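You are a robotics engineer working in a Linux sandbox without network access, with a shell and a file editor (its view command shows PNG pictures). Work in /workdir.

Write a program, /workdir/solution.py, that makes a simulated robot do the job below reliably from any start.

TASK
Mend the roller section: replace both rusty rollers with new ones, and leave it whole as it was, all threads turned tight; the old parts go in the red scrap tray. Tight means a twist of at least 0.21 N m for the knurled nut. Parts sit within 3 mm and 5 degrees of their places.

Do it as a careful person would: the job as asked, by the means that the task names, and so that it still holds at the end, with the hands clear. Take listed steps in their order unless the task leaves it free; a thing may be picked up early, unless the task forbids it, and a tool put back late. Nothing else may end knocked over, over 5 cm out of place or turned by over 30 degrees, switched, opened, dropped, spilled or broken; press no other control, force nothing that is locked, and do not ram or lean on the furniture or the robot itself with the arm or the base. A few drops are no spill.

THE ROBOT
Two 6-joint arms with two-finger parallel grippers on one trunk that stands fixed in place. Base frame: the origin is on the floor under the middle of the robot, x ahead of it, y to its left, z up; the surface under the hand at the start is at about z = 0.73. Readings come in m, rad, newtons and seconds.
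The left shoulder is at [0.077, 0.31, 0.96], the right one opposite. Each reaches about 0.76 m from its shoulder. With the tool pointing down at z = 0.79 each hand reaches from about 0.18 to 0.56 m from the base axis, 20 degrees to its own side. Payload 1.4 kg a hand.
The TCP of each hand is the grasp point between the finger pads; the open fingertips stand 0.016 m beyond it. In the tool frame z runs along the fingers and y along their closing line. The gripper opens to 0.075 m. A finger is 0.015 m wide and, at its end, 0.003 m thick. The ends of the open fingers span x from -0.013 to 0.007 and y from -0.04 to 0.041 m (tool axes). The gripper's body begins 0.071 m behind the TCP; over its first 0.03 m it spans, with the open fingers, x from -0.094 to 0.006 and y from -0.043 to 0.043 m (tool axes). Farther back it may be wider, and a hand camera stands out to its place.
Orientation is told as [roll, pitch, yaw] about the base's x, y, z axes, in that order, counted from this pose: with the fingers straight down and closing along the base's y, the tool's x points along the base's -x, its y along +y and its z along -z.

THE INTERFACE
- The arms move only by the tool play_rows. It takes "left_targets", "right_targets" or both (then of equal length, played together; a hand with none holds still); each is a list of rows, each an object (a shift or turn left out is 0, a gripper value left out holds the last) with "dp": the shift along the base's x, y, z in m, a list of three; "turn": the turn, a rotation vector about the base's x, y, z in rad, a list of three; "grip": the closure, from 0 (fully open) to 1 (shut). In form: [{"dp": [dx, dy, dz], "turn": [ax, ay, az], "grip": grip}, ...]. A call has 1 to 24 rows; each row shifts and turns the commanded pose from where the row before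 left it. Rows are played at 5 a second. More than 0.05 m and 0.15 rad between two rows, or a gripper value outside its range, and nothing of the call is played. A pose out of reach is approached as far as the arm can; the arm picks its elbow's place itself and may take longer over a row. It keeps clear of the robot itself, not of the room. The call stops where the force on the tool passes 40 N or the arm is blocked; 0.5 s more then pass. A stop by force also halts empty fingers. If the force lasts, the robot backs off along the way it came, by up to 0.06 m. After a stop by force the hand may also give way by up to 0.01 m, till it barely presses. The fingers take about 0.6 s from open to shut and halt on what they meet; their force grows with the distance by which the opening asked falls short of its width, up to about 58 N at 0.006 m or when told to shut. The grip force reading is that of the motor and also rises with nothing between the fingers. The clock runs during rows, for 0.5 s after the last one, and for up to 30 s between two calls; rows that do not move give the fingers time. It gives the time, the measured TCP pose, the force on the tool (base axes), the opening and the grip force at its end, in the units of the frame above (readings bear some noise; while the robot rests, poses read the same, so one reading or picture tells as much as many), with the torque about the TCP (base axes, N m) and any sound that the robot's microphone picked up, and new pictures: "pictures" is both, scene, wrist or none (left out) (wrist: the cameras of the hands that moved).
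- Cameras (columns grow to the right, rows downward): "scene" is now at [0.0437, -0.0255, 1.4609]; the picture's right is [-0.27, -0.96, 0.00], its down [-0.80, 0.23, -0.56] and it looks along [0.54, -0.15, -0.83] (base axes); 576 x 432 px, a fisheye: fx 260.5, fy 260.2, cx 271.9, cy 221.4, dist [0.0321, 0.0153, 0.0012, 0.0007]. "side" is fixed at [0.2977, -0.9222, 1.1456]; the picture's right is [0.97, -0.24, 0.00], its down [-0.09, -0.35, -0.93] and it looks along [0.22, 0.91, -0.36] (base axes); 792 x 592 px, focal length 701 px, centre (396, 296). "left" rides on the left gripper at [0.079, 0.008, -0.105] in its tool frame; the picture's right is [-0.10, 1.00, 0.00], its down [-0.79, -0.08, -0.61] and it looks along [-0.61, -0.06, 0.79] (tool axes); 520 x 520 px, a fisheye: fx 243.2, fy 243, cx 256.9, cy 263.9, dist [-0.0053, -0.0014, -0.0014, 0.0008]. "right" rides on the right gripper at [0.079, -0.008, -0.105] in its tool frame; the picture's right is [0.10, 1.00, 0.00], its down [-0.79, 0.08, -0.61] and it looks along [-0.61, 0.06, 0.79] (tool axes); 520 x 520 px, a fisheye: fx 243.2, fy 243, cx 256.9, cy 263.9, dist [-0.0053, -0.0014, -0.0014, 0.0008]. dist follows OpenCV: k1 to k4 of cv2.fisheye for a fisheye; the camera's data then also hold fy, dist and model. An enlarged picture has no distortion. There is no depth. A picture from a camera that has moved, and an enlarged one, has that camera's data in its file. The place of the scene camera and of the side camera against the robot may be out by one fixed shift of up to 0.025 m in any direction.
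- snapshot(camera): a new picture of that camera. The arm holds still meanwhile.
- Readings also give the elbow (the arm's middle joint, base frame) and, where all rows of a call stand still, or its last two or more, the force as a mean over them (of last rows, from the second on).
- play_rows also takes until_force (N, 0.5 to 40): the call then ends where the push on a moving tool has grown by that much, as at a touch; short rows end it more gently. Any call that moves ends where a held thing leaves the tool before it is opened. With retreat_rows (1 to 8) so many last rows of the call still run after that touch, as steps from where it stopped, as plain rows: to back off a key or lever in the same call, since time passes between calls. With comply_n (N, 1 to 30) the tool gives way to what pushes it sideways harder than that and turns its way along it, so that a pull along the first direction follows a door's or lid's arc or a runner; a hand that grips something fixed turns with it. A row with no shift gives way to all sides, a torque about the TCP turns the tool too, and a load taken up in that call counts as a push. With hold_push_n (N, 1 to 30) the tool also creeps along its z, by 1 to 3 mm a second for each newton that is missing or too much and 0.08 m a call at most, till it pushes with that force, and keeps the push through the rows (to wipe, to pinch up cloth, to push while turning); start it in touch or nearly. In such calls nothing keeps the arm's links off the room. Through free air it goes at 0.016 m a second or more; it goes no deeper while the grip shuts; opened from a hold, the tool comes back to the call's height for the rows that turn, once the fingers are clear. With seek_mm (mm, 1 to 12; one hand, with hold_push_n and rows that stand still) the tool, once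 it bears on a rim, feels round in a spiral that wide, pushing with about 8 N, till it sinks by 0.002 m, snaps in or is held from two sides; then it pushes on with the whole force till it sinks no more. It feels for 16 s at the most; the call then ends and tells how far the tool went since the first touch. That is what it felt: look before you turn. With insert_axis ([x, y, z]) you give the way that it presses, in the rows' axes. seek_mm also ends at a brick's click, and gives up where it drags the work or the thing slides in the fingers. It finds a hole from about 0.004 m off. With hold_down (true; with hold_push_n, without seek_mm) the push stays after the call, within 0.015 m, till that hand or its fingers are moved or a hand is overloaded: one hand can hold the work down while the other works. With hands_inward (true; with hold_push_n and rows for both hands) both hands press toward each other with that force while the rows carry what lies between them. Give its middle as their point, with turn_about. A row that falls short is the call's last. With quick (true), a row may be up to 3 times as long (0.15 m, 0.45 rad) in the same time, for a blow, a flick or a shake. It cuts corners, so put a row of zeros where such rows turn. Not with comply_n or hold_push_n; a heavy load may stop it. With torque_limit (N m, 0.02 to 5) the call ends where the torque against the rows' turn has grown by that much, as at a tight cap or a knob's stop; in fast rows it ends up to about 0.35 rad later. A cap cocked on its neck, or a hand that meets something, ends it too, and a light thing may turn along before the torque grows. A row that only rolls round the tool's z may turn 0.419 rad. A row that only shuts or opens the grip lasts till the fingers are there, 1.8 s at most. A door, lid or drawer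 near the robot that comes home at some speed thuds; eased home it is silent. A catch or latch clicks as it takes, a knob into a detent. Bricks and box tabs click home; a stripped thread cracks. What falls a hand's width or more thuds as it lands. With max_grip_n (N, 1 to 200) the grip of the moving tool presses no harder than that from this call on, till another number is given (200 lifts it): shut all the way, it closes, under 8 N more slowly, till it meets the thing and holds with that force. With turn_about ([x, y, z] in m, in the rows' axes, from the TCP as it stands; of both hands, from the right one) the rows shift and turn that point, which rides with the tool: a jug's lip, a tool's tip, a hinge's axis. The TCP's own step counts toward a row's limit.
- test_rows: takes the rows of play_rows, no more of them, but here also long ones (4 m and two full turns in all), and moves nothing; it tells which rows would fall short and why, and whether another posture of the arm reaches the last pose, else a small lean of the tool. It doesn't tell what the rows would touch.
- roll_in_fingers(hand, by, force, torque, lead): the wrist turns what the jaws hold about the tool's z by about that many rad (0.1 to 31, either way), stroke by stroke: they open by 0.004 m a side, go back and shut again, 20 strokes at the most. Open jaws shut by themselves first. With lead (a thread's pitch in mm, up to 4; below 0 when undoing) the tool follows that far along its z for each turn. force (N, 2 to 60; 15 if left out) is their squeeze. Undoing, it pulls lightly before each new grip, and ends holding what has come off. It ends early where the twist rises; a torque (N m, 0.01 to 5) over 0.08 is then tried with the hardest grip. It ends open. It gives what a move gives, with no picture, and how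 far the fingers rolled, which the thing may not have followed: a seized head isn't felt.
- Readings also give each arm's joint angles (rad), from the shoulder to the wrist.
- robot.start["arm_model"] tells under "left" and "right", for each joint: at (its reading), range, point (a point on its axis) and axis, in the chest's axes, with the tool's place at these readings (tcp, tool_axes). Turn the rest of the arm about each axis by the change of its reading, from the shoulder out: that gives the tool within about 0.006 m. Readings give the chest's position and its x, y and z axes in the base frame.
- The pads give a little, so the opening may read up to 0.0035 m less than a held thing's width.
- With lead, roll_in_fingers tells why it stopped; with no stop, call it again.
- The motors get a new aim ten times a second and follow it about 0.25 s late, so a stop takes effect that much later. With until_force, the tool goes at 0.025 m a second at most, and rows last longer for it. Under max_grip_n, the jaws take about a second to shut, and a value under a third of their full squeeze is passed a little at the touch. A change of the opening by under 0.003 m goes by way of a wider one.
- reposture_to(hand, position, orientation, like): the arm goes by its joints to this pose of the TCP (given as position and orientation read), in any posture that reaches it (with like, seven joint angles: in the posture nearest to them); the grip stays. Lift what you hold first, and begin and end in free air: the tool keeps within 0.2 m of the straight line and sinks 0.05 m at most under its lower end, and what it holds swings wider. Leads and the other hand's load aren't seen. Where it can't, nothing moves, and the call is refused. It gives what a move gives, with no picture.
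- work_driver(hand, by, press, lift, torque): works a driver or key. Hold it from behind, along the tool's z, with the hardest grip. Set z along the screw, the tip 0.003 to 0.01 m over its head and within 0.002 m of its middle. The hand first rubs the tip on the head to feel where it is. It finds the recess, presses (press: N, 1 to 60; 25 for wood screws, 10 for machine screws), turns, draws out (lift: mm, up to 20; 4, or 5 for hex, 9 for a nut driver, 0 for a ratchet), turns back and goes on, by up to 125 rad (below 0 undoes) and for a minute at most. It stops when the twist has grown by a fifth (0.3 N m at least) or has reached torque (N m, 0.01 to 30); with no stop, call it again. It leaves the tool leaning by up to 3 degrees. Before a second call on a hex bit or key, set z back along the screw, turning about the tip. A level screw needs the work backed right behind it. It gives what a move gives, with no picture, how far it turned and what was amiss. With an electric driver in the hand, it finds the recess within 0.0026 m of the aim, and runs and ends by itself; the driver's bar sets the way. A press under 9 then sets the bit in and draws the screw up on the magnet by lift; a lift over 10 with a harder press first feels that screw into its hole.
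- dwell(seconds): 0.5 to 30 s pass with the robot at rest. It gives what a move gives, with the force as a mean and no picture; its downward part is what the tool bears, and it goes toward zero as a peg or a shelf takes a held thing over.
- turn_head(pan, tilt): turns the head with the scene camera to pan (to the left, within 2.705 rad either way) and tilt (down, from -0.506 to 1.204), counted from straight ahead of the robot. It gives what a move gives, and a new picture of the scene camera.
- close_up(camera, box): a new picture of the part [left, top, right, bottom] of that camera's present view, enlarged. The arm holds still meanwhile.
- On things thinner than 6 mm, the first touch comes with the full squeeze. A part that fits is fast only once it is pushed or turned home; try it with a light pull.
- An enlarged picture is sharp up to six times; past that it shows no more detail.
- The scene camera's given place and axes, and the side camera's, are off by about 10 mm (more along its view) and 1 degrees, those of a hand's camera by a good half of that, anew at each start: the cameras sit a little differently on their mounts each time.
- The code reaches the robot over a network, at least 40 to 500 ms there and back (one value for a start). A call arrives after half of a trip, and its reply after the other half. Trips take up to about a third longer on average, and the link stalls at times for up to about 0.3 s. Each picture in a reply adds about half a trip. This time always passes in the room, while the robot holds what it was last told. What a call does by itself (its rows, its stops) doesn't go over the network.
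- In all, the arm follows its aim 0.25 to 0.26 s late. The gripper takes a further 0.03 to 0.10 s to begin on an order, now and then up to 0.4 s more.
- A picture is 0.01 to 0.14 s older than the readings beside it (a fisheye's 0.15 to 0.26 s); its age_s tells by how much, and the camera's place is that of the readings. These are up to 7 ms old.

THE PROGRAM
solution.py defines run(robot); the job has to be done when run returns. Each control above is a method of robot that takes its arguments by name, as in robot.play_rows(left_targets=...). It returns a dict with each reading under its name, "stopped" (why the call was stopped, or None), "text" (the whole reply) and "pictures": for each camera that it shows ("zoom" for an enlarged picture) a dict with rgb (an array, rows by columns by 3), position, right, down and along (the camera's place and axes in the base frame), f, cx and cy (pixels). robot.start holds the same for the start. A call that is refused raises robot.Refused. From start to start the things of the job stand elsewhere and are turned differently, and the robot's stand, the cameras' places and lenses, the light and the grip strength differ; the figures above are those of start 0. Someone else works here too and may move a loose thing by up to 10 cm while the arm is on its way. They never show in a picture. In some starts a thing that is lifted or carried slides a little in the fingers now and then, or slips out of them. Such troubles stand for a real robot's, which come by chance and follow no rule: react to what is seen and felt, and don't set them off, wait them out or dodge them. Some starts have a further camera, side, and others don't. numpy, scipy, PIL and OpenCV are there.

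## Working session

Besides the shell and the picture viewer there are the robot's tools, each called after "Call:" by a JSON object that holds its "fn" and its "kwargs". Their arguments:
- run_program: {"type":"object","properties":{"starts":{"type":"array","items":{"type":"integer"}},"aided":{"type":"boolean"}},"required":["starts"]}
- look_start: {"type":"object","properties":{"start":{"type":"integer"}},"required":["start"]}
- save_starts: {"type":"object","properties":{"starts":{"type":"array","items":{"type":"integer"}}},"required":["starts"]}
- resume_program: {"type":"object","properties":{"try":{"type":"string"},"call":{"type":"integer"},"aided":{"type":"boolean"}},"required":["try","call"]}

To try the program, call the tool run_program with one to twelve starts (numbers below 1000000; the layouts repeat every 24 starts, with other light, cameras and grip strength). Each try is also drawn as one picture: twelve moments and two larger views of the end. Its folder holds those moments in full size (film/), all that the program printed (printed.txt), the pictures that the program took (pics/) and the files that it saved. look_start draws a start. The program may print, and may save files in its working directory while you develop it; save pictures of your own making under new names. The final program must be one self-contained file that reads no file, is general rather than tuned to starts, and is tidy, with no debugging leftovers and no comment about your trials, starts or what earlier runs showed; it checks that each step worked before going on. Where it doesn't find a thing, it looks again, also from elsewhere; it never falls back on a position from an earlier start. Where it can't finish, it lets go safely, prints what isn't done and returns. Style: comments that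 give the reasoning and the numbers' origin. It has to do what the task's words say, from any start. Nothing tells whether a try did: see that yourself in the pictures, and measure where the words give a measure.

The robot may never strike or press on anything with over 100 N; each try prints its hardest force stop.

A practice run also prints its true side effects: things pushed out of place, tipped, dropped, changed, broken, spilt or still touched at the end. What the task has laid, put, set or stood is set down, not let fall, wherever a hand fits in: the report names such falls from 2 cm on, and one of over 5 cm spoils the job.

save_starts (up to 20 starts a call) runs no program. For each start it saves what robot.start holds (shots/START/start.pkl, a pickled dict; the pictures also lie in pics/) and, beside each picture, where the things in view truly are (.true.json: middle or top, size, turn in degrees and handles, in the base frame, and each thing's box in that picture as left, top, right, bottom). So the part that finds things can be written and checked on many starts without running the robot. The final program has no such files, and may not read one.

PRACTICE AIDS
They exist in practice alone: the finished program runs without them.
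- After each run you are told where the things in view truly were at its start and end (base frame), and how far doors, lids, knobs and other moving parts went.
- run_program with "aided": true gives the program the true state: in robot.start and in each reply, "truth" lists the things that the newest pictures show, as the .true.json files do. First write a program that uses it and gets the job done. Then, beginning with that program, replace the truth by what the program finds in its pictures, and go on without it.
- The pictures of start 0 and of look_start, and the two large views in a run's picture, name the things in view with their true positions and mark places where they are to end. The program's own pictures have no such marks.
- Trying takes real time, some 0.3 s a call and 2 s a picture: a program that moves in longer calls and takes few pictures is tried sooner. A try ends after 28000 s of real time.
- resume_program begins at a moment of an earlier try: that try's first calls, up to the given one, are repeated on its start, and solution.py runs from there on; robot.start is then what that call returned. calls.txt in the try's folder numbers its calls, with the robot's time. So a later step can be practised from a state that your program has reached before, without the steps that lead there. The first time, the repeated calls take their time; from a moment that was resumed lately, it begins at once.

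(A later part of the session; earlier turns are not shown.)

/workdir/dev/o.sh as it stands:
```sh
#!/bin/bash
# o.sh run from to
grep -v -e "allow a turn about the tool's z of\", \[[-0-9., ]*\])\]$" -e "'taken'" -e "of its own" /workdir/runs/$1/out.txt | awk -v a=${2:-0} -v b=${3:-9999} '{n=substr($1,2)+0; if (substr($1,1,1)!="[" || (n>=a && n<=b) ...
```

```bash
cd /workdir; grep -n -e STEP -e SETBACK -e GIVEUP runs/015_start10/out.txt | cut -c1-110 | tail -32
```

```text
15:[23 79] STEP 3 search new roller cpu 24
16:[23 79] STEP 4 search new roller cpu 24
17:[23 79] STEP 5 search scrap tray cpu 24
18:[23 79] STEP 6 reserve cpu 24
19:[23 79] STEP 7 take_off nut cpu 29
42:[63 207] SETBACK the nut did not go down into its place
46:[70 220] SETBACK the nut did not go down into its place
50:[77 232] SETBACK the nut did not go down into its place
59:[89 251] STEP 8 take_off nut cpu 36
65:[91 256] SETBACK the nut is not as it was
89:[133 390] STEP 9 park bar cpu 44
100:[150 427] STEP 10 park bar cpu 48
117:[174 476] STEP 11 scrap rusty roller cpu 53
122:[179 492] SETBACK the fingers did not get around the rusty roller
139:[208 566] STEP 12 scrap rusty roller cpu 70
162:[238 637] STEP 13 seat new roller cpu 82
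165:[241 645] SETBACK the new roller is not where it was
184:[267 706] STEP 14 seat new roller cpu 94
202:[288 753] STEP 15 seat bar cpu 101
220:[316 815] STEP 16 seat bar cpu 107
238:[344 874] STEP 17 screw_on nut cpu 113
263:[382 955] SETBACK the left arm fell short
268:[395 992] SETBACK the fingers lost the nut
350:[551 1261] SETBACK stopped in row 16 (left hand): the arm was blocked (hand on something outside); the com
377:[599 1351] SETBACK the left arm fell short
381:[605 1367] SETBACK the fingers did not get around the nut
385:[613 1385] SETBACK the fingers did not get around the nut
391:[624 1412] SETBACK the fingers lost the nut
395:[634 1434] SETBACK the fingers did not get around the nut
399:[642 1452] SETBACK the fingers did not get around the nut
404:[655 1487] SETBACK the fingers lost the nut
405:[655 1487] GIVEUP screw the nuts tight the fingers lost the nut
```

```bash
cd /workdir; dev/o.sh 015_start1 24 235 | grep -v stroke
```

```text
[24 70]   look r placed 0.84 [-0.   0.1  0.1 -0.  -0.2 -0.1]
[24 70] STEP 3 search new roller cpu 16
[24 70] STEP 4 search new roller cpu 16
[24 70] STEP 5 search scrap tray cpu 16
[24 70] STEP 6 reserve cpu 16
[24 70] STEP 7 take_off nut cpu 21
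[24 70]  turn[r lean0 win240]
[26 79]   look r placed 0.96 [ 0.6  0.9  1.1  0.  -0.1 -0.1]
[26 79]   locate nut 60 [-92.9  -0.1  82.    0.   -0. ] moved [ 0.1 -0.1  0.   0.   0.  -0. ] err [ 0.1 -0.1  4. ] yaw 0.0 tilt(true) 0.0
[27 82]  reach True [-0.2 -0.  -0.6  0.  -0.1  0.1]
[49 161]   pull False 1.2 mm -24 N; 0.2 mm 4 N;
[54 174]   pull True 22.4 mm -3 N;
[55 174]   look r placed 1.00 [ 0.2  1.2  0.4 -0.  -0.2  0.3]
[55 174]   grasp nut 100 w 28.8 [-92.9  -0.3 112.5 -36.6  -0.6] slid [-0.5 -0.1  0.6  0.   0.2  0. ] err [ 0.1 -0.3  3.5] yaw 0.0 tilt(true) 1.0
[57 179]   look r placed 0.73 [-2.1 -0.1 -2.3 -0.   0.1 -0. ]
[57 179]   grasp nut 98 w 28.8 [-75.  226.8  28.7 -52.1   0.2] slid [-0.   0.   0.4  0.   0.2 -0. ] err [-1.   0.8  1.7] yaw 0.0 tilt(true) 1.0
[60 184]  lower True [-76.4 225.5  12.5 -52.    0.1] F [-0.6, -1.8, 6.7]
[63 188]   look r placed 0.66 [-0.1 -0.6 -0.7  0.  -0.  -0. ]
[63 188]   locate nut 84 [-76.4 225.4  12.9 -52.    0.1] moved [-0.  -0.1  0.3 -0.  -0.   0. ] err [-1.4  1.4  2.9] yaw 0.0 tilt(true) 0.0
[63 188] STEP 8 take_off nut cpu 24
[63 188]  turn[r lean10 win225]
[66 197]   look r placed 0.99 [ 0.6 -0.1  0.   0.1  0.  -0.1]
[66 197]   locate nut 91 [93.1 -0.2 81.5 -0.  -0. ] moved [ 0.1 -0.2 -0.5 -0.   0.  -0. ] err [ 0.1 -0.2  3.5] yaw 0.0 tilt(true) 0.0
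[66 197]   CHANGE nut [-76.4 225.4  12.9 -52.    0.1] -> [-72.9 216.3  14.2   1.9   0. ] err [ 2.1 -7.7  4.2] yaw 0.0 tilt(true) 0.0
[66 197]  reach False 
[66 197] SETBACK the nut is not as it was
[67 199]  turn[r lean10 win225]
[69 200]   look r placed 1.00 [-0.1  0.5 -0.1  0.   0.  -0. ]
[69 200]   locate nut 87 [93.2 -0.3 81.4 -0.  -0. ] moved [ 0.1 -0.1 -0.1 -0.   0.   0. ] err [ 0.2 -0.3  3.4] yaw 0.0 tilt(true) 0.0
[70 204]  reach True [-1.7  0.1 -0.4  0.1  0.5 -0.4]
[92 290]   pull False 1.9 mm -13 N; 0.5 mm 3 N;
[98 304]   pull True 21.9 mm -2 N;
[99 304]   look r placed 0.97 [ 0.3  0.2  0.1 -0.1 -0.1  0.2]
[99 304]   grasp nut 81 w 28.7 [ 92.1  -1.2 113.4 -51.5  -1.9] slid [-2.3 -0.1 -0.3  0.  -0.1  0. ] err [ 0.1 -1.2  4.4] yaw 0.0 tilt(true) 1.0
[102 313]   look r placed 0.80 [ 1.5 -1.1 -0.6 -0.1 -0.1  0.2]
[102 313]   grasp nut 100 w 28.7 [ -8.  221.4  30.8  38.4   0.1] slid [-0.7 -0.1  0.4  0.   0.3  0. ] err [-1.   0.4  2.8] yaw 0.0 tilt(true) 1.0
[102 313]   CHANGE nut [-72.9 216.3  14.2   1.9   0. ] -> [-75.1 224.3  14.1   1.9   0. ] err [-0.1  0.3  4.1] yaw 0.0 tilt(true) 0.0
[102 313]   CHANGE new roller [123.4 232.6  20.   35.8  -0.7] -> [126.9 234.5  17.8  36.6   1.2] err [ 3.9  2.5 -2.2] yaw 0.6 tilt(true) 0.0
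[102 313]  lower None [ -8.  221.4  30.8  38.4   0.1] F [-3.4, -3.0, -0.2]
[104 315]   look r placed 0.67 [-0.2 -0.3 -0.8 -0.1  0.  -0. ]
[104 315]   grasp nut 100 w 28.7 [-13.4 215.6  27.5  38.3  -0.9] slid [-0.2  0.   0.3  0.   0.  -0. ] err [-0.4  0.6  3.5] yaw 0.0 tilt(true) 0.0
[106 318]   look r placed 0.61 [ 0.5  0.2  0.4 -0.1 -0.1 -0.1]
[106 318]   grasp nut 100 w 28.7 [ -9.9 217.5  32.7  38.2   0.3] slid [-0.1  0.   0.2  0.  -0.  -0. ] err [0.1 0.5 1.7] yaw 0.0 tilt(true) 1.0
[109 324]  lower True [ -9.5 216.3  13.2  38.4   0.1] F [-4.3, -3.2, 3.2]
[112 327]   look r placed 0.91 [-0.6 -1.  -0.6 -0.1  0.1 -0. ]
[112 327]   locate nut 90 [ -9.  215.9  13.3  38.4   0.1] moved [ 0.5 -0.4  0.1 -0.   0.  -0. ] err [0.  0.9 3.3] yaw 0.0 tilt(true) 0.0
[112 327] STEP 9 park bar cpu 30
[112 327]  plan bar[r off-1 p-12 t0]
[114 334]   look r placed 0.81 [ 1.3 -1.6  0.6 -0.3 -0.3 -0.1]
[116 340]  reach True [-0.4  1.6 -0.3  0.   0.1  0. ]
[120 346]   look r placed 0.87 [-0.6 -0.4 -0.5 -0.1  0.   0.1]
[120 346]   grasp bar 68/71/70 w 15.7 [-93.1   0.9 101.4  90.   -0.1] slid [-1.2  0.3  0.6  0.1  0.2  0.1] err [-0.1 -0.1 -0.6] yaw 90.0 tilt(true) 1.0
[122 349]   look r placed 0.90 [ 0.1 -0.9 -0.4 -0.2  0.1  0. ]
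[122 349]   grasp bar 82 w 15.7 [-148.6   14.7   50.2   89.7   -0.5] slid [-0.2  0.1  0.5  0.1  0.3  0. ] err [-0.6  0.7 -1.8] yaw 89.7 tilt(true) 0.0
[125 355]  lower True [-149.3   12.3    7.3  -90.    -0.3] F [-2.1, -1.3, 2.6]
[128 359]   look r placed 0.82 [-0.3 -0.9 -0.2 -0.1  0.  -0. ]
[128 359]   locate bar 99 [-149.9   10.2    8.7  -89.9   -0.2] moved [-0.7 -2.1  1.4  0.1  0.2  0.1] err [ 0.1  0.2 -0.3] yaw -89.9 tilt(true) 0.0
[128 359] STEP 10 park bar cpu 35
[128 359]  plan bar[r off-5 p12 t0]
[130 365]   look r placed 0.87 [-0.9 -0.7  0.3 -0.1  0.1  0. ]
[133 374]  reach True [-0.8 -0.5  0.5  0.2  0.   0.1]
[137 379]   look r placed 0.77 [-0.9 -0.5 -0.4 -0.1  0.1  0. ]
[137 379]   grasp bar 77/77/75 w 15.8 [92.4 -2.  98.9 89.9 -0.1] slid [ 1.5 -0.8  0.2  0.7  0.1  0. ] err [-0.6 -2.  -0.1] yaw 89.9 tilt(true) 1.0
[139 384]   look r placed 0.92 [-0.1 -0.6  0.9 -0.1  0.   0. ]
[139 384]   grasp bar 75/75/75 w 15.8 [137.3 -45.6  46.4 -90.   -0.3] slid [ 0.1 -0.  -0.1  0.8 -0.1 -0.1] err [ 0.3 -0.6  0.4] yaw -90.0 tilt(true) 1.0
[141 388]   look r placed 0.91 [ 0.2 -0.2 -0.1 -0.1 -0.  -0. ]
[141 388]   grasp bar 74/73/74 w 15.8 [141.  -44.3  50.4  90.   -0. ] slid [-0.3  0.   0.5  0.4 -0.1 -0.1] err [ 0.  -0.3  0.4] yaw 90.0 tilt(true) 1.0
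[144 394]  lower True [141.7 -43.6   9.1 -90.   -0.1] F [-3.6, -1.0, 4.6]
[147 398]   look r placed 0.88 [-0.2 -0.6  0.  -0.1 -0.  -0. ]
[147 398]   locate bar 59/55/40/36/67 [141.9 -42.1   7.6  89.8   0.5] moved [ 0.2  1.5 -1.4  0.6  0.3 -0.2] err [ 0.9  1.9 -1.4] yaw 89.8 tilt(true) 0.0
[147 398] STEP 11 scrap rusty roller cpu 42
[150 409]   look r placed 0.87 [ 0.7  0.2 -0.1  0.1 -0.  -0.1]
[150 409]   locate scrap tray 80 [ -31.9 -335.8    0.9    0.1    0.2] moved [-0.9 -1.   0.5 -0.1 -0.2 -0.1] 
[150 409]  plan rusty roller[r off-3 p0 t-0]
[152 416]   look r placed 0.96 [-0.2  0.8  0.   0.1  0.  -0. ]
[154 422]  reach True [-0.2  1.8  0.5  0.3  0.3  0.1]
[158 427]   look r placed 0.93 [ 1.  -0.  -0.1 -0.  -0.  -0. ]
[158 427]   grasp rusty roller 64/47/47 w 39.3 [  1.9 -33.8  88.2   0.   -0.2] slid [-0.7  0.8 -0.9  0.   0.   0. ] err [-0.1  0.2  0.2] yaw 0.0 tilt(true) 0.0
[160 432]   look r placed 0.65 [ 0.3 -1.5 -0.5 -0.1 -0.  -0.1]
[160 432]   grasp rusty roller 88 w 39.3 [ -32.7 -379.1   69.6   -0.     1. ] slid [-0.1 -0.2 -0.2  0.  -0.3  0.1] err [ 1.3 -4.1  2.6] yaw -0.0 tilt(true) 12.0
[163 439]  lower True [ -34.3 -377.4   25.9   -0.     0.2] F [-6.0, 2.4, 3.8]
[166 442]   look r placed 0.67 [ 0.4 -0.1 -0.4  0.   0.  -0.1]
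[166 442]   locate rusty roller 76 [ -34.2 -377.8   24.8   -0.    -0.1] moved [ 0.1 -0.5 -1.1  0.   0.3  0. ] err [ 1.8 -4.8  0.8] yaw -0.0 tilt(true) 11.0
[166 442] STEP 12 scrap rusty roller cpu 48
[168 445]   look r placed 0.79 [-0.1  0.6  0.   0.1  0.1  0. ]
[168 445]   locate scrap tray 85 [ -31.4 -336.2    1.5   -0.     0.4] moved [ 0.4 -0.4  0.6 -0.1 -0.2 -0.1] 
[168 445]  plan rusty roller[r off-3 p0 t12]
[170 452]   look r placed 0.93 [ 0.1 -0.2  0.3 -0.1  0.  -0. ]
[171 455]  reach True [-0.8 -1.6 -0.7  0.1  0.1 -0.2]
[175 460]   look r placed 0.95 [ 0.   0.1  0.1  0.   0.1 -0. ]
[175 460]   grasp rusty roller 90 w 39.6 [  2.7 106.6  84.1  -0.2  -0.1] slid [-0.5  0.3 -0.9  0.  -0.4  0. ] err [0.7 0.6 1.1] yaw -0.2 tilt(true) 0.0
[177 466]   look r placed 0.68 [ 0.2 -0.7  0.  -0.  -0.  -0.1]
[177 466]   grasp rusty roller 78/78/77 w 39.6 [ -36.1 -309.4   65.1    0.2   -0.4] slid [-0.  -0.   0.2  0.   0.1 -0. ] err [ 0.9 -2.4  1.1] yaw 0.2 tilt(true) 11.0
[179 469]   look r placed 0.58 [ 0.2 -0.1  0.   0.   0.  -0.1]
[179 469]   grasp rusty roller 79/78/78 w 39.6 [ -32.8 -310.1   72.    -0.3    0.5] slid [-0.  -0.  -0.1  0.  -0.   0. ] err [ 0.2 -4.1  1. ] yaw -0.3 tilt(true) 12.0
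[182 476]  lower True [ -31.3 -310.    24.8   -0.1    0.6] F [-3.0, 1.5, 3.0]
[185 479]   look r placed 0.59 [ 0.  -0.3 -0.1 -0.   0.   0. ]
[185 479]   locate rusty roller 76 [ -31.  -311.    24.5   -0.1   -0.1] moved [ 0.2 -1.  -0.3  0.   0.6 -0. ] err [ 1.  -5.   0.5] yaw -0.1 tilt(true) 12.0
[185 479] STEP 13 seat new roller cpu 53
[185 479]  plan new roller[r off-5 p30 t0]
[188 488]   look r placed 0.79 [ 0.1  0.8 -0.3  0.   0.   0. ]
[188 488]   locate new roller 80 [125.7 233.7  18.2  35.6   1. ] moved [-1.2 -0.7 -1.8 -0.1  0.2 -0.9] err [ 2.7  1.7 -1.8] yaw -0.4 tilt(true) 0.0
[192 498] SETBACK the fingers did not get around the new roller
[194 503]  plan new roller[r off-5 p30 t0]
[196 505]   look r placed 0.81 [-0.1  0.1 -0.2 -0.   0.  -0. ]
[196 505]   locate new roller 75 [125.9 234.   17.1  35.7   1.4] moved [ 0.2  0.3 -2.9  0.2 -0.4  0. ] err [ 2.9  2.  -2.9] yaw -0.3 tilt(true) 0.0
[200 516]  reach True [ 1.5  0.8  0.4  0.1 -0.1  0.1]
[206 527] SETBACK the new roller sticks
[208 532]  plan new roller[r off-5 p30 t0]
[210 535]   look r placed 0.76 [ 0.3 -0.2 -0.1 -0.   0.   0.1]
[210 535]   locate new roller 78 [125.7 233.1  18.3  35.7   1.5] moved [-0.3 -0.9 -1.7  0.1 -0.1 -0. ] err [ 2.7  3.1 -1.7] yaw -0.3 tilt(true) 1.0
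[211 538]  reach True [ 0.9  0.2  1.5  0.   0.1 -0.1]
[215 544]   look r placed 0.79 [-0.2 -0.9 -0.7 -0.1  0.1  0. ]
[215 544]   grasp new roller 76/80/76 w 39.7 [116.  225.3  43.2  35.9  -2.4] slid [ 0.7  0.  -2.3 -0.1  0.9 -0.2] err [1.  1.3 0.2] yaw -0.1 tilt(true) 3.0
[217 549]   look r placed 0.85 [-0.5  0.9  0.5  0.   0.  -0.1]
[217 549]   grasp new roller 81 w 39.7 [ -8.2 -37.4  81.7  -0.3  -2.3] slid [ 0.3 -0.2 -0.7 -0.   0.6 -0. ] err [ 0.8  0.6 -0.3] yaw -0.3 tilt(true) 3.0
[221 557]   look r placed 0.84 [ 0.2 -0.  -0.  -0.   0.  -0.1]
[221 557]   grasp new roller 82 w 39.7 [  1.5 -34.5  88.5  -0.   -0.2] slid [ 0.  -0.1 -0.   0.   0.1  0. ] err [0.5 0.5 0.5] yaw -0.0 tilt(true) 2.0
[224 563]  lower True [  3.8 -35.1  44.5  -0.2   0.1] F [-1.3, 0.5, 7.8]
[227 567]   look r placed 0.79 [-0.4 -0.  -0.4  0.   0.  -0. ]
[227 567]   locate new roller 87 [  1.8 -34.6  44.7  -0.2   0.5] moved [-1.9  0.5  0.2 -0.  -0.4 -0. ] err [-1.2  0.4  0.7] yaw -0.2 tilt(true) 1.0
[227 567] STEP 14 seat new roller cpu 59
[227 567]  plan new roller[l off3 p0 t0]
[232 582]   look l placed 0.76 [ 0.5 -0.4  2.3 -0.2 -0.4  0.1]
[232 582]   locate new roller 73 [-67.9 400.8  26.5  -8.9   0.1] moved [ 2.3  1.1 -1.5 -0.1 -0.3 -0.4] err [ 3.1  2.8 -1.5] yaw -0.9 tilt(true) 0.0
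[233 585]  reach True [-0.5  0.1 -0.9 -0.1  0.3  0.2]
```

```bash
cd /workdir; dev/o.sh 015_start1 236 460
```

```text
[237 591]   look l placed 0.82 [-0.3  0.1  0.2 -0.  -0.1  0. ]
[237 591]   grasp new roller 74/74/75 w 39.3 [-69.1 400.9  69.4  -8.5   1. ] slid [-0.1 -0.5 -0.9  0.   0.4 -0.3] err [1.9 2.9 0.4] yaw -0.5 tilt(true) 1.0
[239 596]   look l placed 0.94 [ 1.1 -0.4  3.2 -0.1 -0.   0.2]
[239 596]   grasp new roller 71/69/69 w 39.3 [ -1.9 107.3  91.5  -0.    0.4] slid [ 0.  -0.  -0.2  0.  -0.2  0.1] err [ 0.1  0.3 -0.5] yaw -0.0 tilt(true) 23.0
[239 596]   CHANGE nut [-75.1 224.3  14.1   1.9   0. ] -> [-10.  215.8  14.3   1.9  -0. ] err [-1.   0.8  4.3] yaw 0.0 tilt(true) 0.0
[239 596]  lower None [ -1.9 107.3  91.5  -0.    0.4] F [-5.4, 4.4, -3.9]
[241 599]   look l placed 0.92 [ 0.1 -1.   0.8 -0.2  0.  -0. ]
[241 599]   grasp new roller 76/75/77 w 39.3 [ -1.2 107.1  88.4  -0.1   0.7] slid [ 0.2 -0.  -0.1  0.   0.2  0.1] err [ 0.8  1.1 -0.6] yaw -0.1 tilt(true) 23.0
[245 608]   look l placed 0.85 [-0.5 -0.9  0.2 -0.1  0.1 -0.1]
[245 608]   grasp new roller 70/70/70 w 39.3 [ -0.  105.6  86.6  -0.1   0.4] slid [-0.   0.   0.   0.   0.1 -0.1] err [1.  1.6 0.6] yaw -0.1 tilt(true) 23.0
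[249 617]   look l placed 0.90 [-0.3 -0.4  0.3 -0.1  0.1 -0. ]
[249 617]   grasp new roller 71/71/70 w 39.3 [  0.5 105.1  86.9  -0.    0.2] slid [ 0.  0. -0.  0. -0.  0.] err [ 0.5  1.1 -0.1] yaw -0.0 tilt(true) 24.0
[253 626]   look l placed 0.90 [ 0.4  0.3 -0.6  0.1 -0.1  0. ]
[253 626]   grasp new roller 70/69/68 w 39.3 [ -0.8 106.6  85.7  -0.1   0.6] slid [ 0.1  0.  -0.   0.   0.1 -0. ] err [1.2 1.6 0.7] yaw -0.1 tilt(true) 23.0
[256 633] SETBACK the new roller did not go down into its place
[256 633]  lower failed [ 7.3 99.  63.5 -0.2 -2.4] F [0.1, -0.8, 1.7]
[260 640]   look l placed 0.91 [ 1.1  0.5  0.1  0.  -0.1  0.3]
[260 640]   grasp new roller 65/64/61 w 39.3 [  7.3 105.  106.1   1.   -3.3] slid [-0.1 -0.1  0.3  0.  -1.9  0.3] err [0.3 0.  0.1] yaw 1.0 tilt(true) 25.0
[264 649]   look l placed 0.88 [ 0.4 -0.1  0.2 -0.  -0.  -0. ]
[264 649]   grasp new roller 64/64/64 w 39.3 [  2.1 105.   93.8  -0.2  -0.6] slid [-0.   0.   0.1  0.  -0.1 -0. ] err [ 1.1  1.  -0.2] yaw 0.8 tilt(true) 24.0
[268 657]   look l placed 0.89 [ 0.1 -0.5  0.6 -0.1 -0.   0. ]
[268 657]   grasp new roller 70/70/74 w 39.3 [  0.8 105.5  87.9   0.1   0.1] slid [ 0.1  0.  -0.3  0.  -0.  -0. ] err [ 0.8  1.5 -0.1] yaw 0.1 tilt(true) 24.0
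[271 664]  lower True [ -1.  105.4  43.8  -0.1   0.3] F [1.2, -0.5, 2.9]
[274 667]   look l placed 0.85 [ 0.5  0.1 -0.2  0.  -0.1  0.1]
[274 667]   locate new roller 83 [  0.1 105.8  44.3  -0.6   1.1] moved [ 1.1  0.3  0.6  0.   0.8 -0.5] err [1.1 0.8 0.3] yaw -0.6 tilt(true) 23.0
[274 667] STEP 15 seat bar cpu 73
[274 667]  plan bar[r off-5 p12 t1]
[279 684]   look r placed 0.91 [-0.2  0.2  0.2 -0.   0.1  0.2]
[279 684]   locate bar 93 [141.7 -45.6   8.7  89.6   0.5] moved [-0.3 -3.5 -0.3 -0.   0.3 -0.2] err [ 0.7 -1.6 -0.3] yaw 89.6 tilt(true) 0.0
[284 698]  reach True [ 0.7 -1.7  0.7  0.1 -0.2 -0.2]
[288 703]   look r placed 0.92 [-0.1  0.1  0.1 -0.2 -0.   0. ]
[288 703]   grasp bar 89 w 15.8 [134.4 -46.7  39.4  89.5  -0.3] slid [ 0.1 -1.2 -0.6  0.8  0.4 -0.1] err [ 0.4 -1.7  1.4] yaw 89.5 tilt(true) 2.0
[290 708]   look r placed 0.88 [-0.5 -0.3 -0.  -0.1  0.1 -0. ]
[290 708]   grasp bar 86 w 15.8 [93.2  1.9 95.1 89.8 -0.1] slid [-0.4  0.1  0.6  0.   0.1  0. ] err [-0.8  0.9 -0.9] yaw 89.8 tilt(true) 1.0
[294 716]   look r placed 0.89 [-0.6 -0.7 -0.5 -0.1  0.1 -0.1]
[294 716]   grasp bar 84 w 15.8 [ 92.3  -0.2 100.1  90.   -0.1] slid [-0.2  0.1  0.4 -0.1  0.2 -0. ] err [-0.7  0.8 -0.9] yaw 90.0 tilt(true) 1.0
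[298 724]   look r placed 0.93 [-0.5 -0.6 -0.8 -0.1  0.   0.1]
[298 724]   grasp bar 85 w 15.8 [ 91.6  -0.7  98.5 -90.   -0.3] slid [-0.2  0.   0.2  0.  -0.   0. ] err [-0.4  1.3 -1.5] yaw -90.0 tilt(true) 1.0
[302 733]   look r placed 0.96 [-0.6 -0.4 -0.2 -0.1  0.1  0. ]
[302 733]   grasp bar 85 w 15.8 [ 90.9  -1.2  99.6 -90.   -0.1] slid [-0.1  0.1  0.1 -0.1  0.1 -0. ] err [-0.1  1.8 -1.4] yaw -90.0 tilt(true) 1.0
[305 740] SETBACK the bar did not go down into its place
[305 740]  lower failed [ 94.8   0.2  86.7 -90.    0.2] F [-1.5, 0.0, 16.7]
[309 747]   look r placed 0.96 [-0.5 -0.8 -0.3 -0.2 -0.  -0.1]
[309 747]   grasp bar 87 w 15.8 [87.1 -3.8 96.5 89.5 -0.2] slid [ 0.1 -0.1 -0.1  0.4 -0.2  0. ] err [-0.9  1.2 -0.5] yaw -89.5 tilt(true) 1.0
[313 755]   look r placed 0.89 [-0.4 -0.4 -0.5 -0.1  0.   0. ]
[313 755]   grasp bar 82 w 15.8 [92.4 -1.8 98.4 89.9 -0.2] slid [-0.   0.1  0.1 -0.   0.1 -0. ] err [-0.6  0.2 -0.6] yaw 89.9 tilt(true) 1.0
[317 763]   look r placed 0.92 [-0.1 -0.3 -0.3 -0.1  0.   0. ]
[317 763]   grasp bar 86 w 15.8 [ 93.6  -0.8 100.2  89.9  -0.2] slid [-0.3  0.   0.4 -0.2  0.2  0. ] err [-0.4  1.2 -0.8] yaw 89.9 tilt(true) 1.0
[321 771]   look r placed 0.90 [-0.2 -0.7 -0.2 -0.2 -0.   0. ]
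[321 771]   grasp bar 86 w 15.8 [ 93.   -1.1 100.1  89.9  -0.3] slid [-0.  -0.   0.  -0.   0.1  0. ] err [-1.   0.9 -1.9] yaw 89.9 tilt(true) 1.0
[324 779] SETBACK the bar did not go down into its place
[324 779]  lower failed [93.8 -0.6 86.3 89.9 -0.1] F [-2.7, -0.5, 17.3]
[328 785]   look r placed 0.93 [-0.5 -0.4 -0.8 -0.1  0.   0. ]
[328 785]   grasp bar 86 w 15.8 [89.5  1.  97.4 89.9 -0.2] slid [ 0.1 -0.  -0.1  0.2 -0.2  0. ] err [-0.5  2.  -1.6] yaw 89.9 tilt(true) 1.0
[332 794]   look r placed 0.89 [-0.4 -0.3 -0.3 -0.1  0.   0.1]
[332 794]   grasp bar 86 w 15.8 [92.4  1.4 99.4 90.   0. ] slid [-0.1  0.   0.2  0.   0.1  0. ] err [-0.6  1.4 -1.6] yaw 90.0 tilt(true) 1.0
[336 802]   look r placed 0.92 [-0.3 -0.7 -0.3 -0.1  0.1 -0. ]
[336 802]   grasp bar 86 w 15.8 [ 93.3   0.6 101.1 -90.   -0. ] slid [ 0.   0.1  0.  -0.1  0.  -0. ] err [-0.7  1.6 -1.9] yaw -90.0 tilt(true) 1.0
[340 810]   look r placed 0.91 [-0.2 -0.2 -0.5 -0.1 -0.   0. ]
[340 810]   grasp bar 85 w 15.8 [92.6  1.  99.9 89.8 -0.1] slid [-0.1 -0.   0.   0.  -0.   0. ] err [-0.4  2.  -2.1] yaw 89.8 tilt(true) 1.0
[343 816]  lower True [92.9  2.  58.  89.9 -0. ] F [1.5, 1.9, 1.7]
[346 820]   look r placed 0.94 [-0.2 -0.7 -0.6 -0.1 -0.  -0. ]
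[346 820]   locate bar 74 [92.8  0.1 59.3 90.   0. ] moved [-0.2 -1.9  1.4  0.  -0.1  0. ] err [-0.2  0.1  0.3] yaw 90.0 tilt(true) 0.0
[346 820] STEP 16 seat bar cpu 84
[346 820]  plan bar[r off-1 p-12 t0]
[348 826]   look r placed 0.77 [ 0.6 -1.   0.  -0.3 -0.   0.1]
[348 826]   locate bar 85 [-149.9    9.9    9.   -89.8   -0.3] moved [-0.1 -0.3 -0.  -0.   0.2  0.1] err [ 0.1 -0.1 -0. ] yaw -89.8 tilt(true) 0.0
[351 834]  reach True [-1.   0.7 -0.8 -0.1  0.3 -0.1]
[355 839]   look r placed 0.80 [-0.2 -1.1 -0.5 -0.2  0.   0. ]
[355 839]   grasp bar 84 w 15.9 [-147.5   13.8   49.4  -89.8   -0.6] slid [-2.   0.5  0.6  0.4  0.1  0.2] err [-0.5  0.8 -0.6] yaw -89.8 tilt(true) 0.0
[357 842]   look r placed 0.93 [ 0.  -0.6  0.3 -0.1 -0.2 -0.1]
[357 842]   grasp bar 76/77/77 w 15.9 [-95.6   2.1  99.7 -89.2  -0.6] slid [-0.4  0.1  0.5  0.5  0.3  0.1] err [-0.6  1.1 -1.3] yaw -89.2 tilt(true) 0.0
[361 851]   look r placed 0.94 [-0.3 -0.1 -0.1 -0.1  0.   0.1]
[361 851]   grasp bar 79/78/78 w 15.9 [-93.9  -0.5  99.4  89.9  -0.3] slid [-0.2  0.1  0.4  0.1  0.2  0. ] err [-0.9  0.5 -1.6] yaw 89.9 tilt(true) 1.0
[365 859]   look r placed 0.93 [-0.5 -0.2 -0.3 -0.1 -0.   0. ]
[365 859]   grasp bar 79/79/80 w 15.9 [-93.7  -1.3  99.5  89.8  -0.3] slid [-0.1  0.   0.2 -0.   0.1  0. ] err [-0.7 -0.3 -1.5] yaw 89.8 tilt(true) 1.0
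[369 868]   look r placed 0.95 [-0.5 -0.6 -0.3 -0.1 -0.   0. ]
[369 868]   grasp bar 80 w 15.9 [-93.1  -1.   99.7  89.8  -0.1] slid [-0.1 -0.   0.1  0.1  0.   0. ] err [-0.1  0.  -2.3] yaw 89.8 tilt(true) 1.0
[372 874]  lower True [-92.3   0.7  57.1  89.9   0.1] F [-0.4, 0.9, 4.7]
[375 878]   look r placed 0.97 [-0.  -0.6 -0.2 -0.1 -0.1 -0. ]
[375 878]   locate bar 84 [-93.7  -0.   58.6 -90.   -0. ] moved [-1.4 -0.7  1.5 -0.1  0.1  0.1] err [-0.7 -0.  -0.4] yaw -90.0 tilt(true) 0.0
[375 878] STEP 17 screw_on nut cpu 90
[375 878]  turn[r lean10 win225]
[377 884]   look r placed 0.82 [ 0.8 -0.9 -1.  -0.1  0.1 -0. ]
[377 884] SETBACK the nut is not where it was
[379 889]  SEARCH nut
[384 905]   look l placed 0.94 [-1.1 -0.2 -0.1  0.   0.1 -0.1]
[384 905]  found [-75.4 225.9  14.4   1.9  -0. ] err [-0.4  1.9  4.4] yaw 0.0 tilt(true) 0.0
[384 905]  turn[r lean10 win225]
[389 924]   look r placed 0.88 [-0.1  0.1 -0.3 -0.1  0.1  0. ]
[389 924]   locate nut 86 [-74.9 224.9  13.8  46.9  -0.1] moved [ 0.5 -1.  -0.6 -0.   0.   0. ] err [0.1 0.9 3.8] yaw 0.0 tilt(true) 0.0
[392 933]  reach True [ 0.7  1.1  1.8  0.3 -0.1  0.2]
[396 937]   look r placed 0.76 [-0.4  0.  -0.4 -0.1 -0.  -0. ]
[396 937]   grasp nut 100 w 28.4 [-76.9 222.4  22.   47.1  -1.9] slid [-0.9 -0.1 -0.1 -0.  -0.1 -0.2] err [0.1 1.4 3. ] yaw 0.0 tilt(true) 2.0
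[398 943]   look r placed 0.93 [-0.7 -0.3  0.3 -0.1  0.1  0.1]
[398 943]   grasp nut 90 w 28.4 [ 90.7   0.8 104.3  84.5  -0.7] slid [-0.2 -0.   0.2  0.  -0.1 -0. ] err [-0.3  0.8  2.3] yaw 0.0 tilt(true) 1.0
[402 952]   look r placed 0.97 [ 0.  -0.6 -0.2 -0.1  0.  -0. ]
[402 952]   grasp nut 86 w 28.4 [ 91.7  -0.2 103.9  84.   -0. ] slid [-0.1  0.   0.2  0.  -0.1 -0. ] err [-0.3  0.8  2.9] yaw 0.0 tilt(true) 1.0
[406 960]   look r placed 0.91 [-0.  -0.5 -0.5 -0.1 -0.   0. ]
[406 960]   grasp nut 97 w 28.4 [ 93.2  -1.  103.7  83.9   0. ] slid [-0.1  0.   0.1  0.  -0.1 -0. ] err [-0.8  1.   2.7] yaw 0.0 tilt(true) 1.0
[410 968]   look r placed 0.96 [-0.2 -0.3 -0.4 -0.1 -0.   0.1]
[410 968]   grasp nut 96 w 28.4 [ 92.3  -0.6 105.   83.9   0.2] slid [-0.   0.   0.1  0.  -0.2 -0. ] err [0.3 1.4 3. ] yaw 0.0 tilt(true) 1.0
[413 973] SETBACK the nut did not go down into its place
[413 973]  lower failed [94.  -0.1 93.3 83.9  0.2] F [0.1, 0.3, 9.5]
[415 978]  turn[r lean10 win225]
[417 980]   look r placed 0.93 [-0.4 -0.4 -0.2 -0.2  0.   0.1]
[417 980]   grasp nut 82 w 28.4 [ 89.7   0.4 102.1  84.   -0.4] slid [-0.2 -0.   0.2  0.  -0.  -0. ] err [-0.3  0.4  3.1] yaw 0.0 tilt(true) 1.0
[421 988]   look r placed 0.95 [-0.2 -0.2 -0.3 -0.1  0.   0. ]
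[421 988]   grasp nut 97 w 28.4 [ 93.4   1.5 105.9  83.9   0.1] slid [-0.   0.   0.   0.  -0.2 -0. ] err [-0.6  1.5  2.9] yaw 0.0 tilt(true) 1.0
[425 996]   look r placed 0.97 [-0.  -0.5 -0.3 -0.2 -0.   0. ]
[425 996]   grasp nut 97 w 28.4 [ 92.9   1.  106.1  83.9   0.1] slid [-0.   0.   0.1  0.  -0.1 -0. ] err [-0.1  2.   2.1] yaw 0.0 tilt(true) 1.0
[429 1004]   look r placed 0.96 [-0.3 -0.3 -0.3 -0.1  0.   0. ]
[429 1004]   grasp nut 97 w 28.4 [ 93.7   1.4 105.3  84.    0.2] slid [-0.  -0.   0.   0.  -0.1 -0. ] err [-0.3  1.4  2.3] yaw 0.0 tilt(true) 1.0
[432 1009] SETBACK the nut did not go down into its place
[432 1009]  lower failed [94.5  2.2 92.7 84.   0.2] F [0.8, 1.0, 10.3]
[434 1014]  turn[r lean10 win225]
[436 1016]   look r placed 0.95 [-0.2 -0.9 -1.2 -0.  -0.1  0. ]
[436 1016]   grasp nut 98 w 28.4 [ 92.4  -1.9 102.1 -72.7   0.1] slid [ 0.1  0.  -0.1  0.  -0.2 -0. ] err [-0.6  1.1  2.1] yaw 0.0 tilt(true) 1.0
[440 1024]   look r placed 0.93 [-0.2 -1.1 -0.2 -0.2  0.  -0. ]
[440 1024]   grasp nut 100 w 28.4 [ 93.4  -2.9 106.  -73.5  -0. ] slid [-0.   0.   0.   0.  -0.1 -0. ] err [-0.6  1.1  2. ] yaw 0.0 tilt(true) 1.0
[444 1032]   look r placed 0.93 [-0.3 -0.7 -0.6 -0.1 -0.  -0. ]
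[444 1032]   grasp nut 100 w 28.4 [ 93.2  -2.9 104.7 -73.5   0.1] slid [ 0.  -0.   0.   0.  -0.1 -0. ] err [-0.8  1.1  1.7] yaw 0.0 tilt(true) 1.0
[448 1041]   look r placed 0.87 [-0.2 -0.6 -0.7 -0.1 -0.   0. ]
[448 1041]   grasp nut 100 w 28.3 [ 94.   -3.1 104.6 -73.7   0. ] slid [-0.   0.   0.1  0.  -0.1 -0. ] err [-1.   0.9  1.6] yaw 0.0 tilt(true) 1.0
[451 1046] SETBACK the nut did not go down into its place
[451 1046]  lower failed [ 94.6  -2.4  92.3 -73.7   0. ] F [-0.4, -0.1, 10.1]
[453 1050]  turn[r lean10 win225]
[455 1053]   look r placed 0.94 [ 0.  -0.3 -0.5 -0.1 -0.   0.1]
[455 1053]   grasp nut 100 w 28.3 [ 92.1  -1.5 102.2 -73.5   0.1] slid [-0.1 -0.   0.   0.  -0.1 -0. ] err [-0.9 -0.5  2.2] yaw 0.0 tilt(true) 2.0
[459 1061]   look r placed 0.93 [-0.3 -0.6 -0.2 -0.1 -0.1  0. ]
[459 1061]   grasp nut 100 w 28.3 [ 92.7  -1.8 105.  -73.8  -0. ] slid [-0.1  0.   0.   0.  -0.  -0. ] err [-1.3  0.2  1. ] yaw 0.0 tilt(true) 2.0
```

```bash
cd /workdir; dev/o.sh 015_start1 500 545; echo; dev/o.sh 015_start10 50 92 | grep -v -e '^.\{8,14\} look'
```

```text
[501 1140]   look r placed 0.88 [-0.4 -0.6 -0.6 -0.1 -0.  -0. ]
[501 1140]   grasp nut 98 w 28.3 [ 93.8  -1.2 103.9 -73.6  -0. ] slid [-0.   0.1 -0.1  0.  -0.  -0. ] err [-1.2  0.8  0.9] yaw 0.0 tilt(true) 2.0
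[504 1145]  lower True [ 96.5   0.3  92.  -73.6  -0. ] F [2.3, -0.6, 5.1]
[505 1145]   look r placed 0.97 [-0.2 -0.4 -0.4 -0.1 -0.  -0. ]
[505 1145]   grasp nut 92 w 28.3 [ 96.3  -0.1  91.4 -73.6  -0.1] slid [-0.  -0.   0.1  0.   0.1 -0. ] err [-1.7  0.9  0.4] yaw 0.0 tilt(true) 2.0
[505 1145] SETBACK the nut did not slip over its stud
[507 1150]  turn[r lean10 win225]
[509 1152]   look r placed 0.94 [-0.  -0.7 -0.4 -0.2 -0.1  0. ]
[509 1152]   grasp nut 94 w 28.3 [ 89.4   0.6 103.8 -73.4  -0.2] slid [ 0.  -0.  -0.1  0.  -0.1 -0. ] err [-0.6  0.6  1.8] yaw 0.0 tilt(true) 2.0
[513 1160]   look r placed 0.92 [-0.5 -0.4 -0.7 -0.1  0.   0.1]
[513 1160]   grasp nut 98 w 28.3 [ 92.4   2.6 104.2 -73.6   0.2] slid [-0.  -0.1 -0.   0.  -0.1 -0. ] err [-0.6 -0.4  1.2] yaw 0.0 tilt(true) 2.0
[517 1168]   look r placed 0.94 [-0.4 -0.7 -0.2 -0.1  0.   0.1]
[517 1168]   grasp nut 92 w 28.3 [ 91.6   1.7 105.  -73.5   0.2] slid [-0.   0.  -0.   0.  -0.1 -0. ] err [-1.4  0.7  1. ] yaw 0.0 tilt(true) 2.0
[521 1176]   look r placed 0.94 [-0.1 -0.4 -0.2 -0.1 -0.  -0. ]
[521 1176]   grasp nut 98 w 28.4 [ 92.5   1.7 105.  -73.6   0.2] slid [ 0.   0.  -0.   0.  -0.1 -0. ] err [-0.5  0.7  1. ] yaw 0.0 tilt(true) 2.0
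[524 1182]  lower True [ 93.5   3.4  92.  -73.5   0.2] F [1.3, 0.1, 5.6]
[525 1182]   look r placed 0.92 [-0.2 -0.7 -0.5 -0.1 -0.   0. ]
[525 1182]   grasp nut 96 w 28.4 [ 93.3   2.7  91.3 -73.5  -0.1] slid [-0.   0.   0.2  0.   0.1 -0. ] err [-0.7  0.7  1.3] yaw 0.0 tilt(true) 2.0
[526 1186]   stroke  5.44 w 28.4 G 56.2 Tz 0.04 F [-3.6, -1.9, 5.0] at [ 3.5 -3.3 13.1]
[528 1195] SETBACK the fingers lost the nut
[531 1201]  turn[r lean10 win225]
[533 1206]   look r placed 0.99 [ 0.3 -0.  -0.  -0.   0.1 -0. ]
[533 1206] SETBACK the nut is not where it was
[534 1208]  SEARCH nut
[536 1210]   look r placed 0.99 [ 0.   0.3 -0.4  0.   0.  -0. ]
[536 1210]  found [ -9.1 214.5  14.    1.9  -0. ] err [-0.1 -0.5  4. ] yaw 0.0 tilt(true) 0.0
[536 1210]  turn[r lean10 win225]
[538 1215]   look r placed 0.82 [-0.2 -0.2 -0.5 -0.1  0.1  0. ]
[538 1215]   locate nut 86 [ -9.6 215.6  13.9  46.9  -0. ] moved [-0.4  1.1 -0.1  0.   0.   0. ] err [-0.6  0.6  3.9] yaw 0.0 tilt(true) 0.0
[541 1223] SETBACK the fingers did not get around the nut
[541 1223] GIVEUP screw the nuts tight the fingers did not get around the nut

[51 184]   stroke  6.51 w 27.1 G 51.2 Tz -0.07 F [2.6, 1.4, -0.2] at [ 0.4 -0.1  9. ]
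[54 188]   pull True 22.1 mm -2 N;
[55 188]   grasp nut 86 w 27.1 [-93.6   0.9 112.4  72.9   0.5] slid [ 0.1  0.1  0.3 -0.   0.1 -0. ] err [ 0.1 -0.2  3.4] yaw 0.0 tilt(true) 1.0
[58 198]   grasp nut 88 w 27.1 [ 68.7 210.9  31.3 -77.2   0.4] slid [-0.2 -0.  -0.  -0.  -0.1  0. ] err [-0.2  3.3  4.3] yaw 0.0 tilt(true) 1.0
[60 201]   grasp nut 91 w 27.1 [ 70.2 210.2  29.9 -77.    0.2] slid [-0.  -0.   0.1 -0.  -0.  -0. ] err [-0.2  4.1  3.9] yaw 0.0 tilt(true) 1.0
[63 207] SETBACK the nut did not go down into its place
[63 207]  lower failed [ 71.3 210.2  21.8 -77.2  -0.3] F [-3.8, -0.3, 11.8]
[67 214]   grasp nut 84 w 27.0 [ 70.  207.5  28.  -77.5  -0.2] slid [-0.  0.  0. -0. -0. -0.] err [0.3 2.1 4. ] yaw 0.0 tilt(true) 1.0
[70 220] SETBACK the nut did not go down into its place
[70 220]  lower failed [ 73.  209.5  22.3 -77.1  -0. ] F [-2.5, -0.6, 10.3]
[74 226]   grasp nut 94 w 26.9 [ 73.8 207.   28.7 -77.4  -0.2] slid [ 0.7 -0.   0.6 -0.   0.2  0. ] err [-0.1  3.   5.7] yaw 0.0 tilt(true) 1.0
[77 232] SETBACK the nut did not go down into its place
[77 232]  lower failed [ 74.  206.9  23.5 -77.3  -0.1] F [-3.2, -1.2, 11.4]
[81 239]   grasp nut 100 w 26.9 [ 67.1 210.2  27.5 -62.6  -0.7] slid [-0.1  0.   0.8 -0.   0.2 -0. ] err [-0.5  4.   4.5] yaw 0.0 tilt(true) 1.0
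[83 242]   grasp nut 88 w 26.9 [ 70.  209.7  28.2 -62.2  -0.3] slid [-0.2 -0.   0.3 -0.   0.1  0. ] err [-1.   4.3  4.2] yaw 0.0 tilt(true) 1.0
[86 248]  lower True [ 70.4 210.   14.7 -62.1  -0.3] F [0.4, -1.9, 7.9]
[89 251]   locate nut 91 [ 70.7 209.6  14.9 -62.1  -0.3] moved [ 0.5 -0.1  0.2  0.   0.  -0. ] err [-0.4  4.1  4.9] yaw 0.0 tilt(true) 0.0
[89 251] STEP 8 take_off nut cpu 36
[89 251]  turn[l lean10 win225]
[91 256]   locate nut 81 [93.1  0.1 81.7  0.  -0. ] moved [-0.   0.2 -0.3 -0.   0.   0. ] err [0.1 0.5 3.7] yaw 0.0 tilt(true) 0.0
[91 256]   CHANGE new roller [136.6  84.4  20.   84.   -1.6] -> [145.3 135.1  20.   87.7   1. ] err [ 0.6 -1.  -0. ] yaw 1.7 tilt(true) 0.0
[91 256]  reach False 
[91 256] SETBACK the nut is not as it was
[92 260]  turn[l lean10 win225]
```

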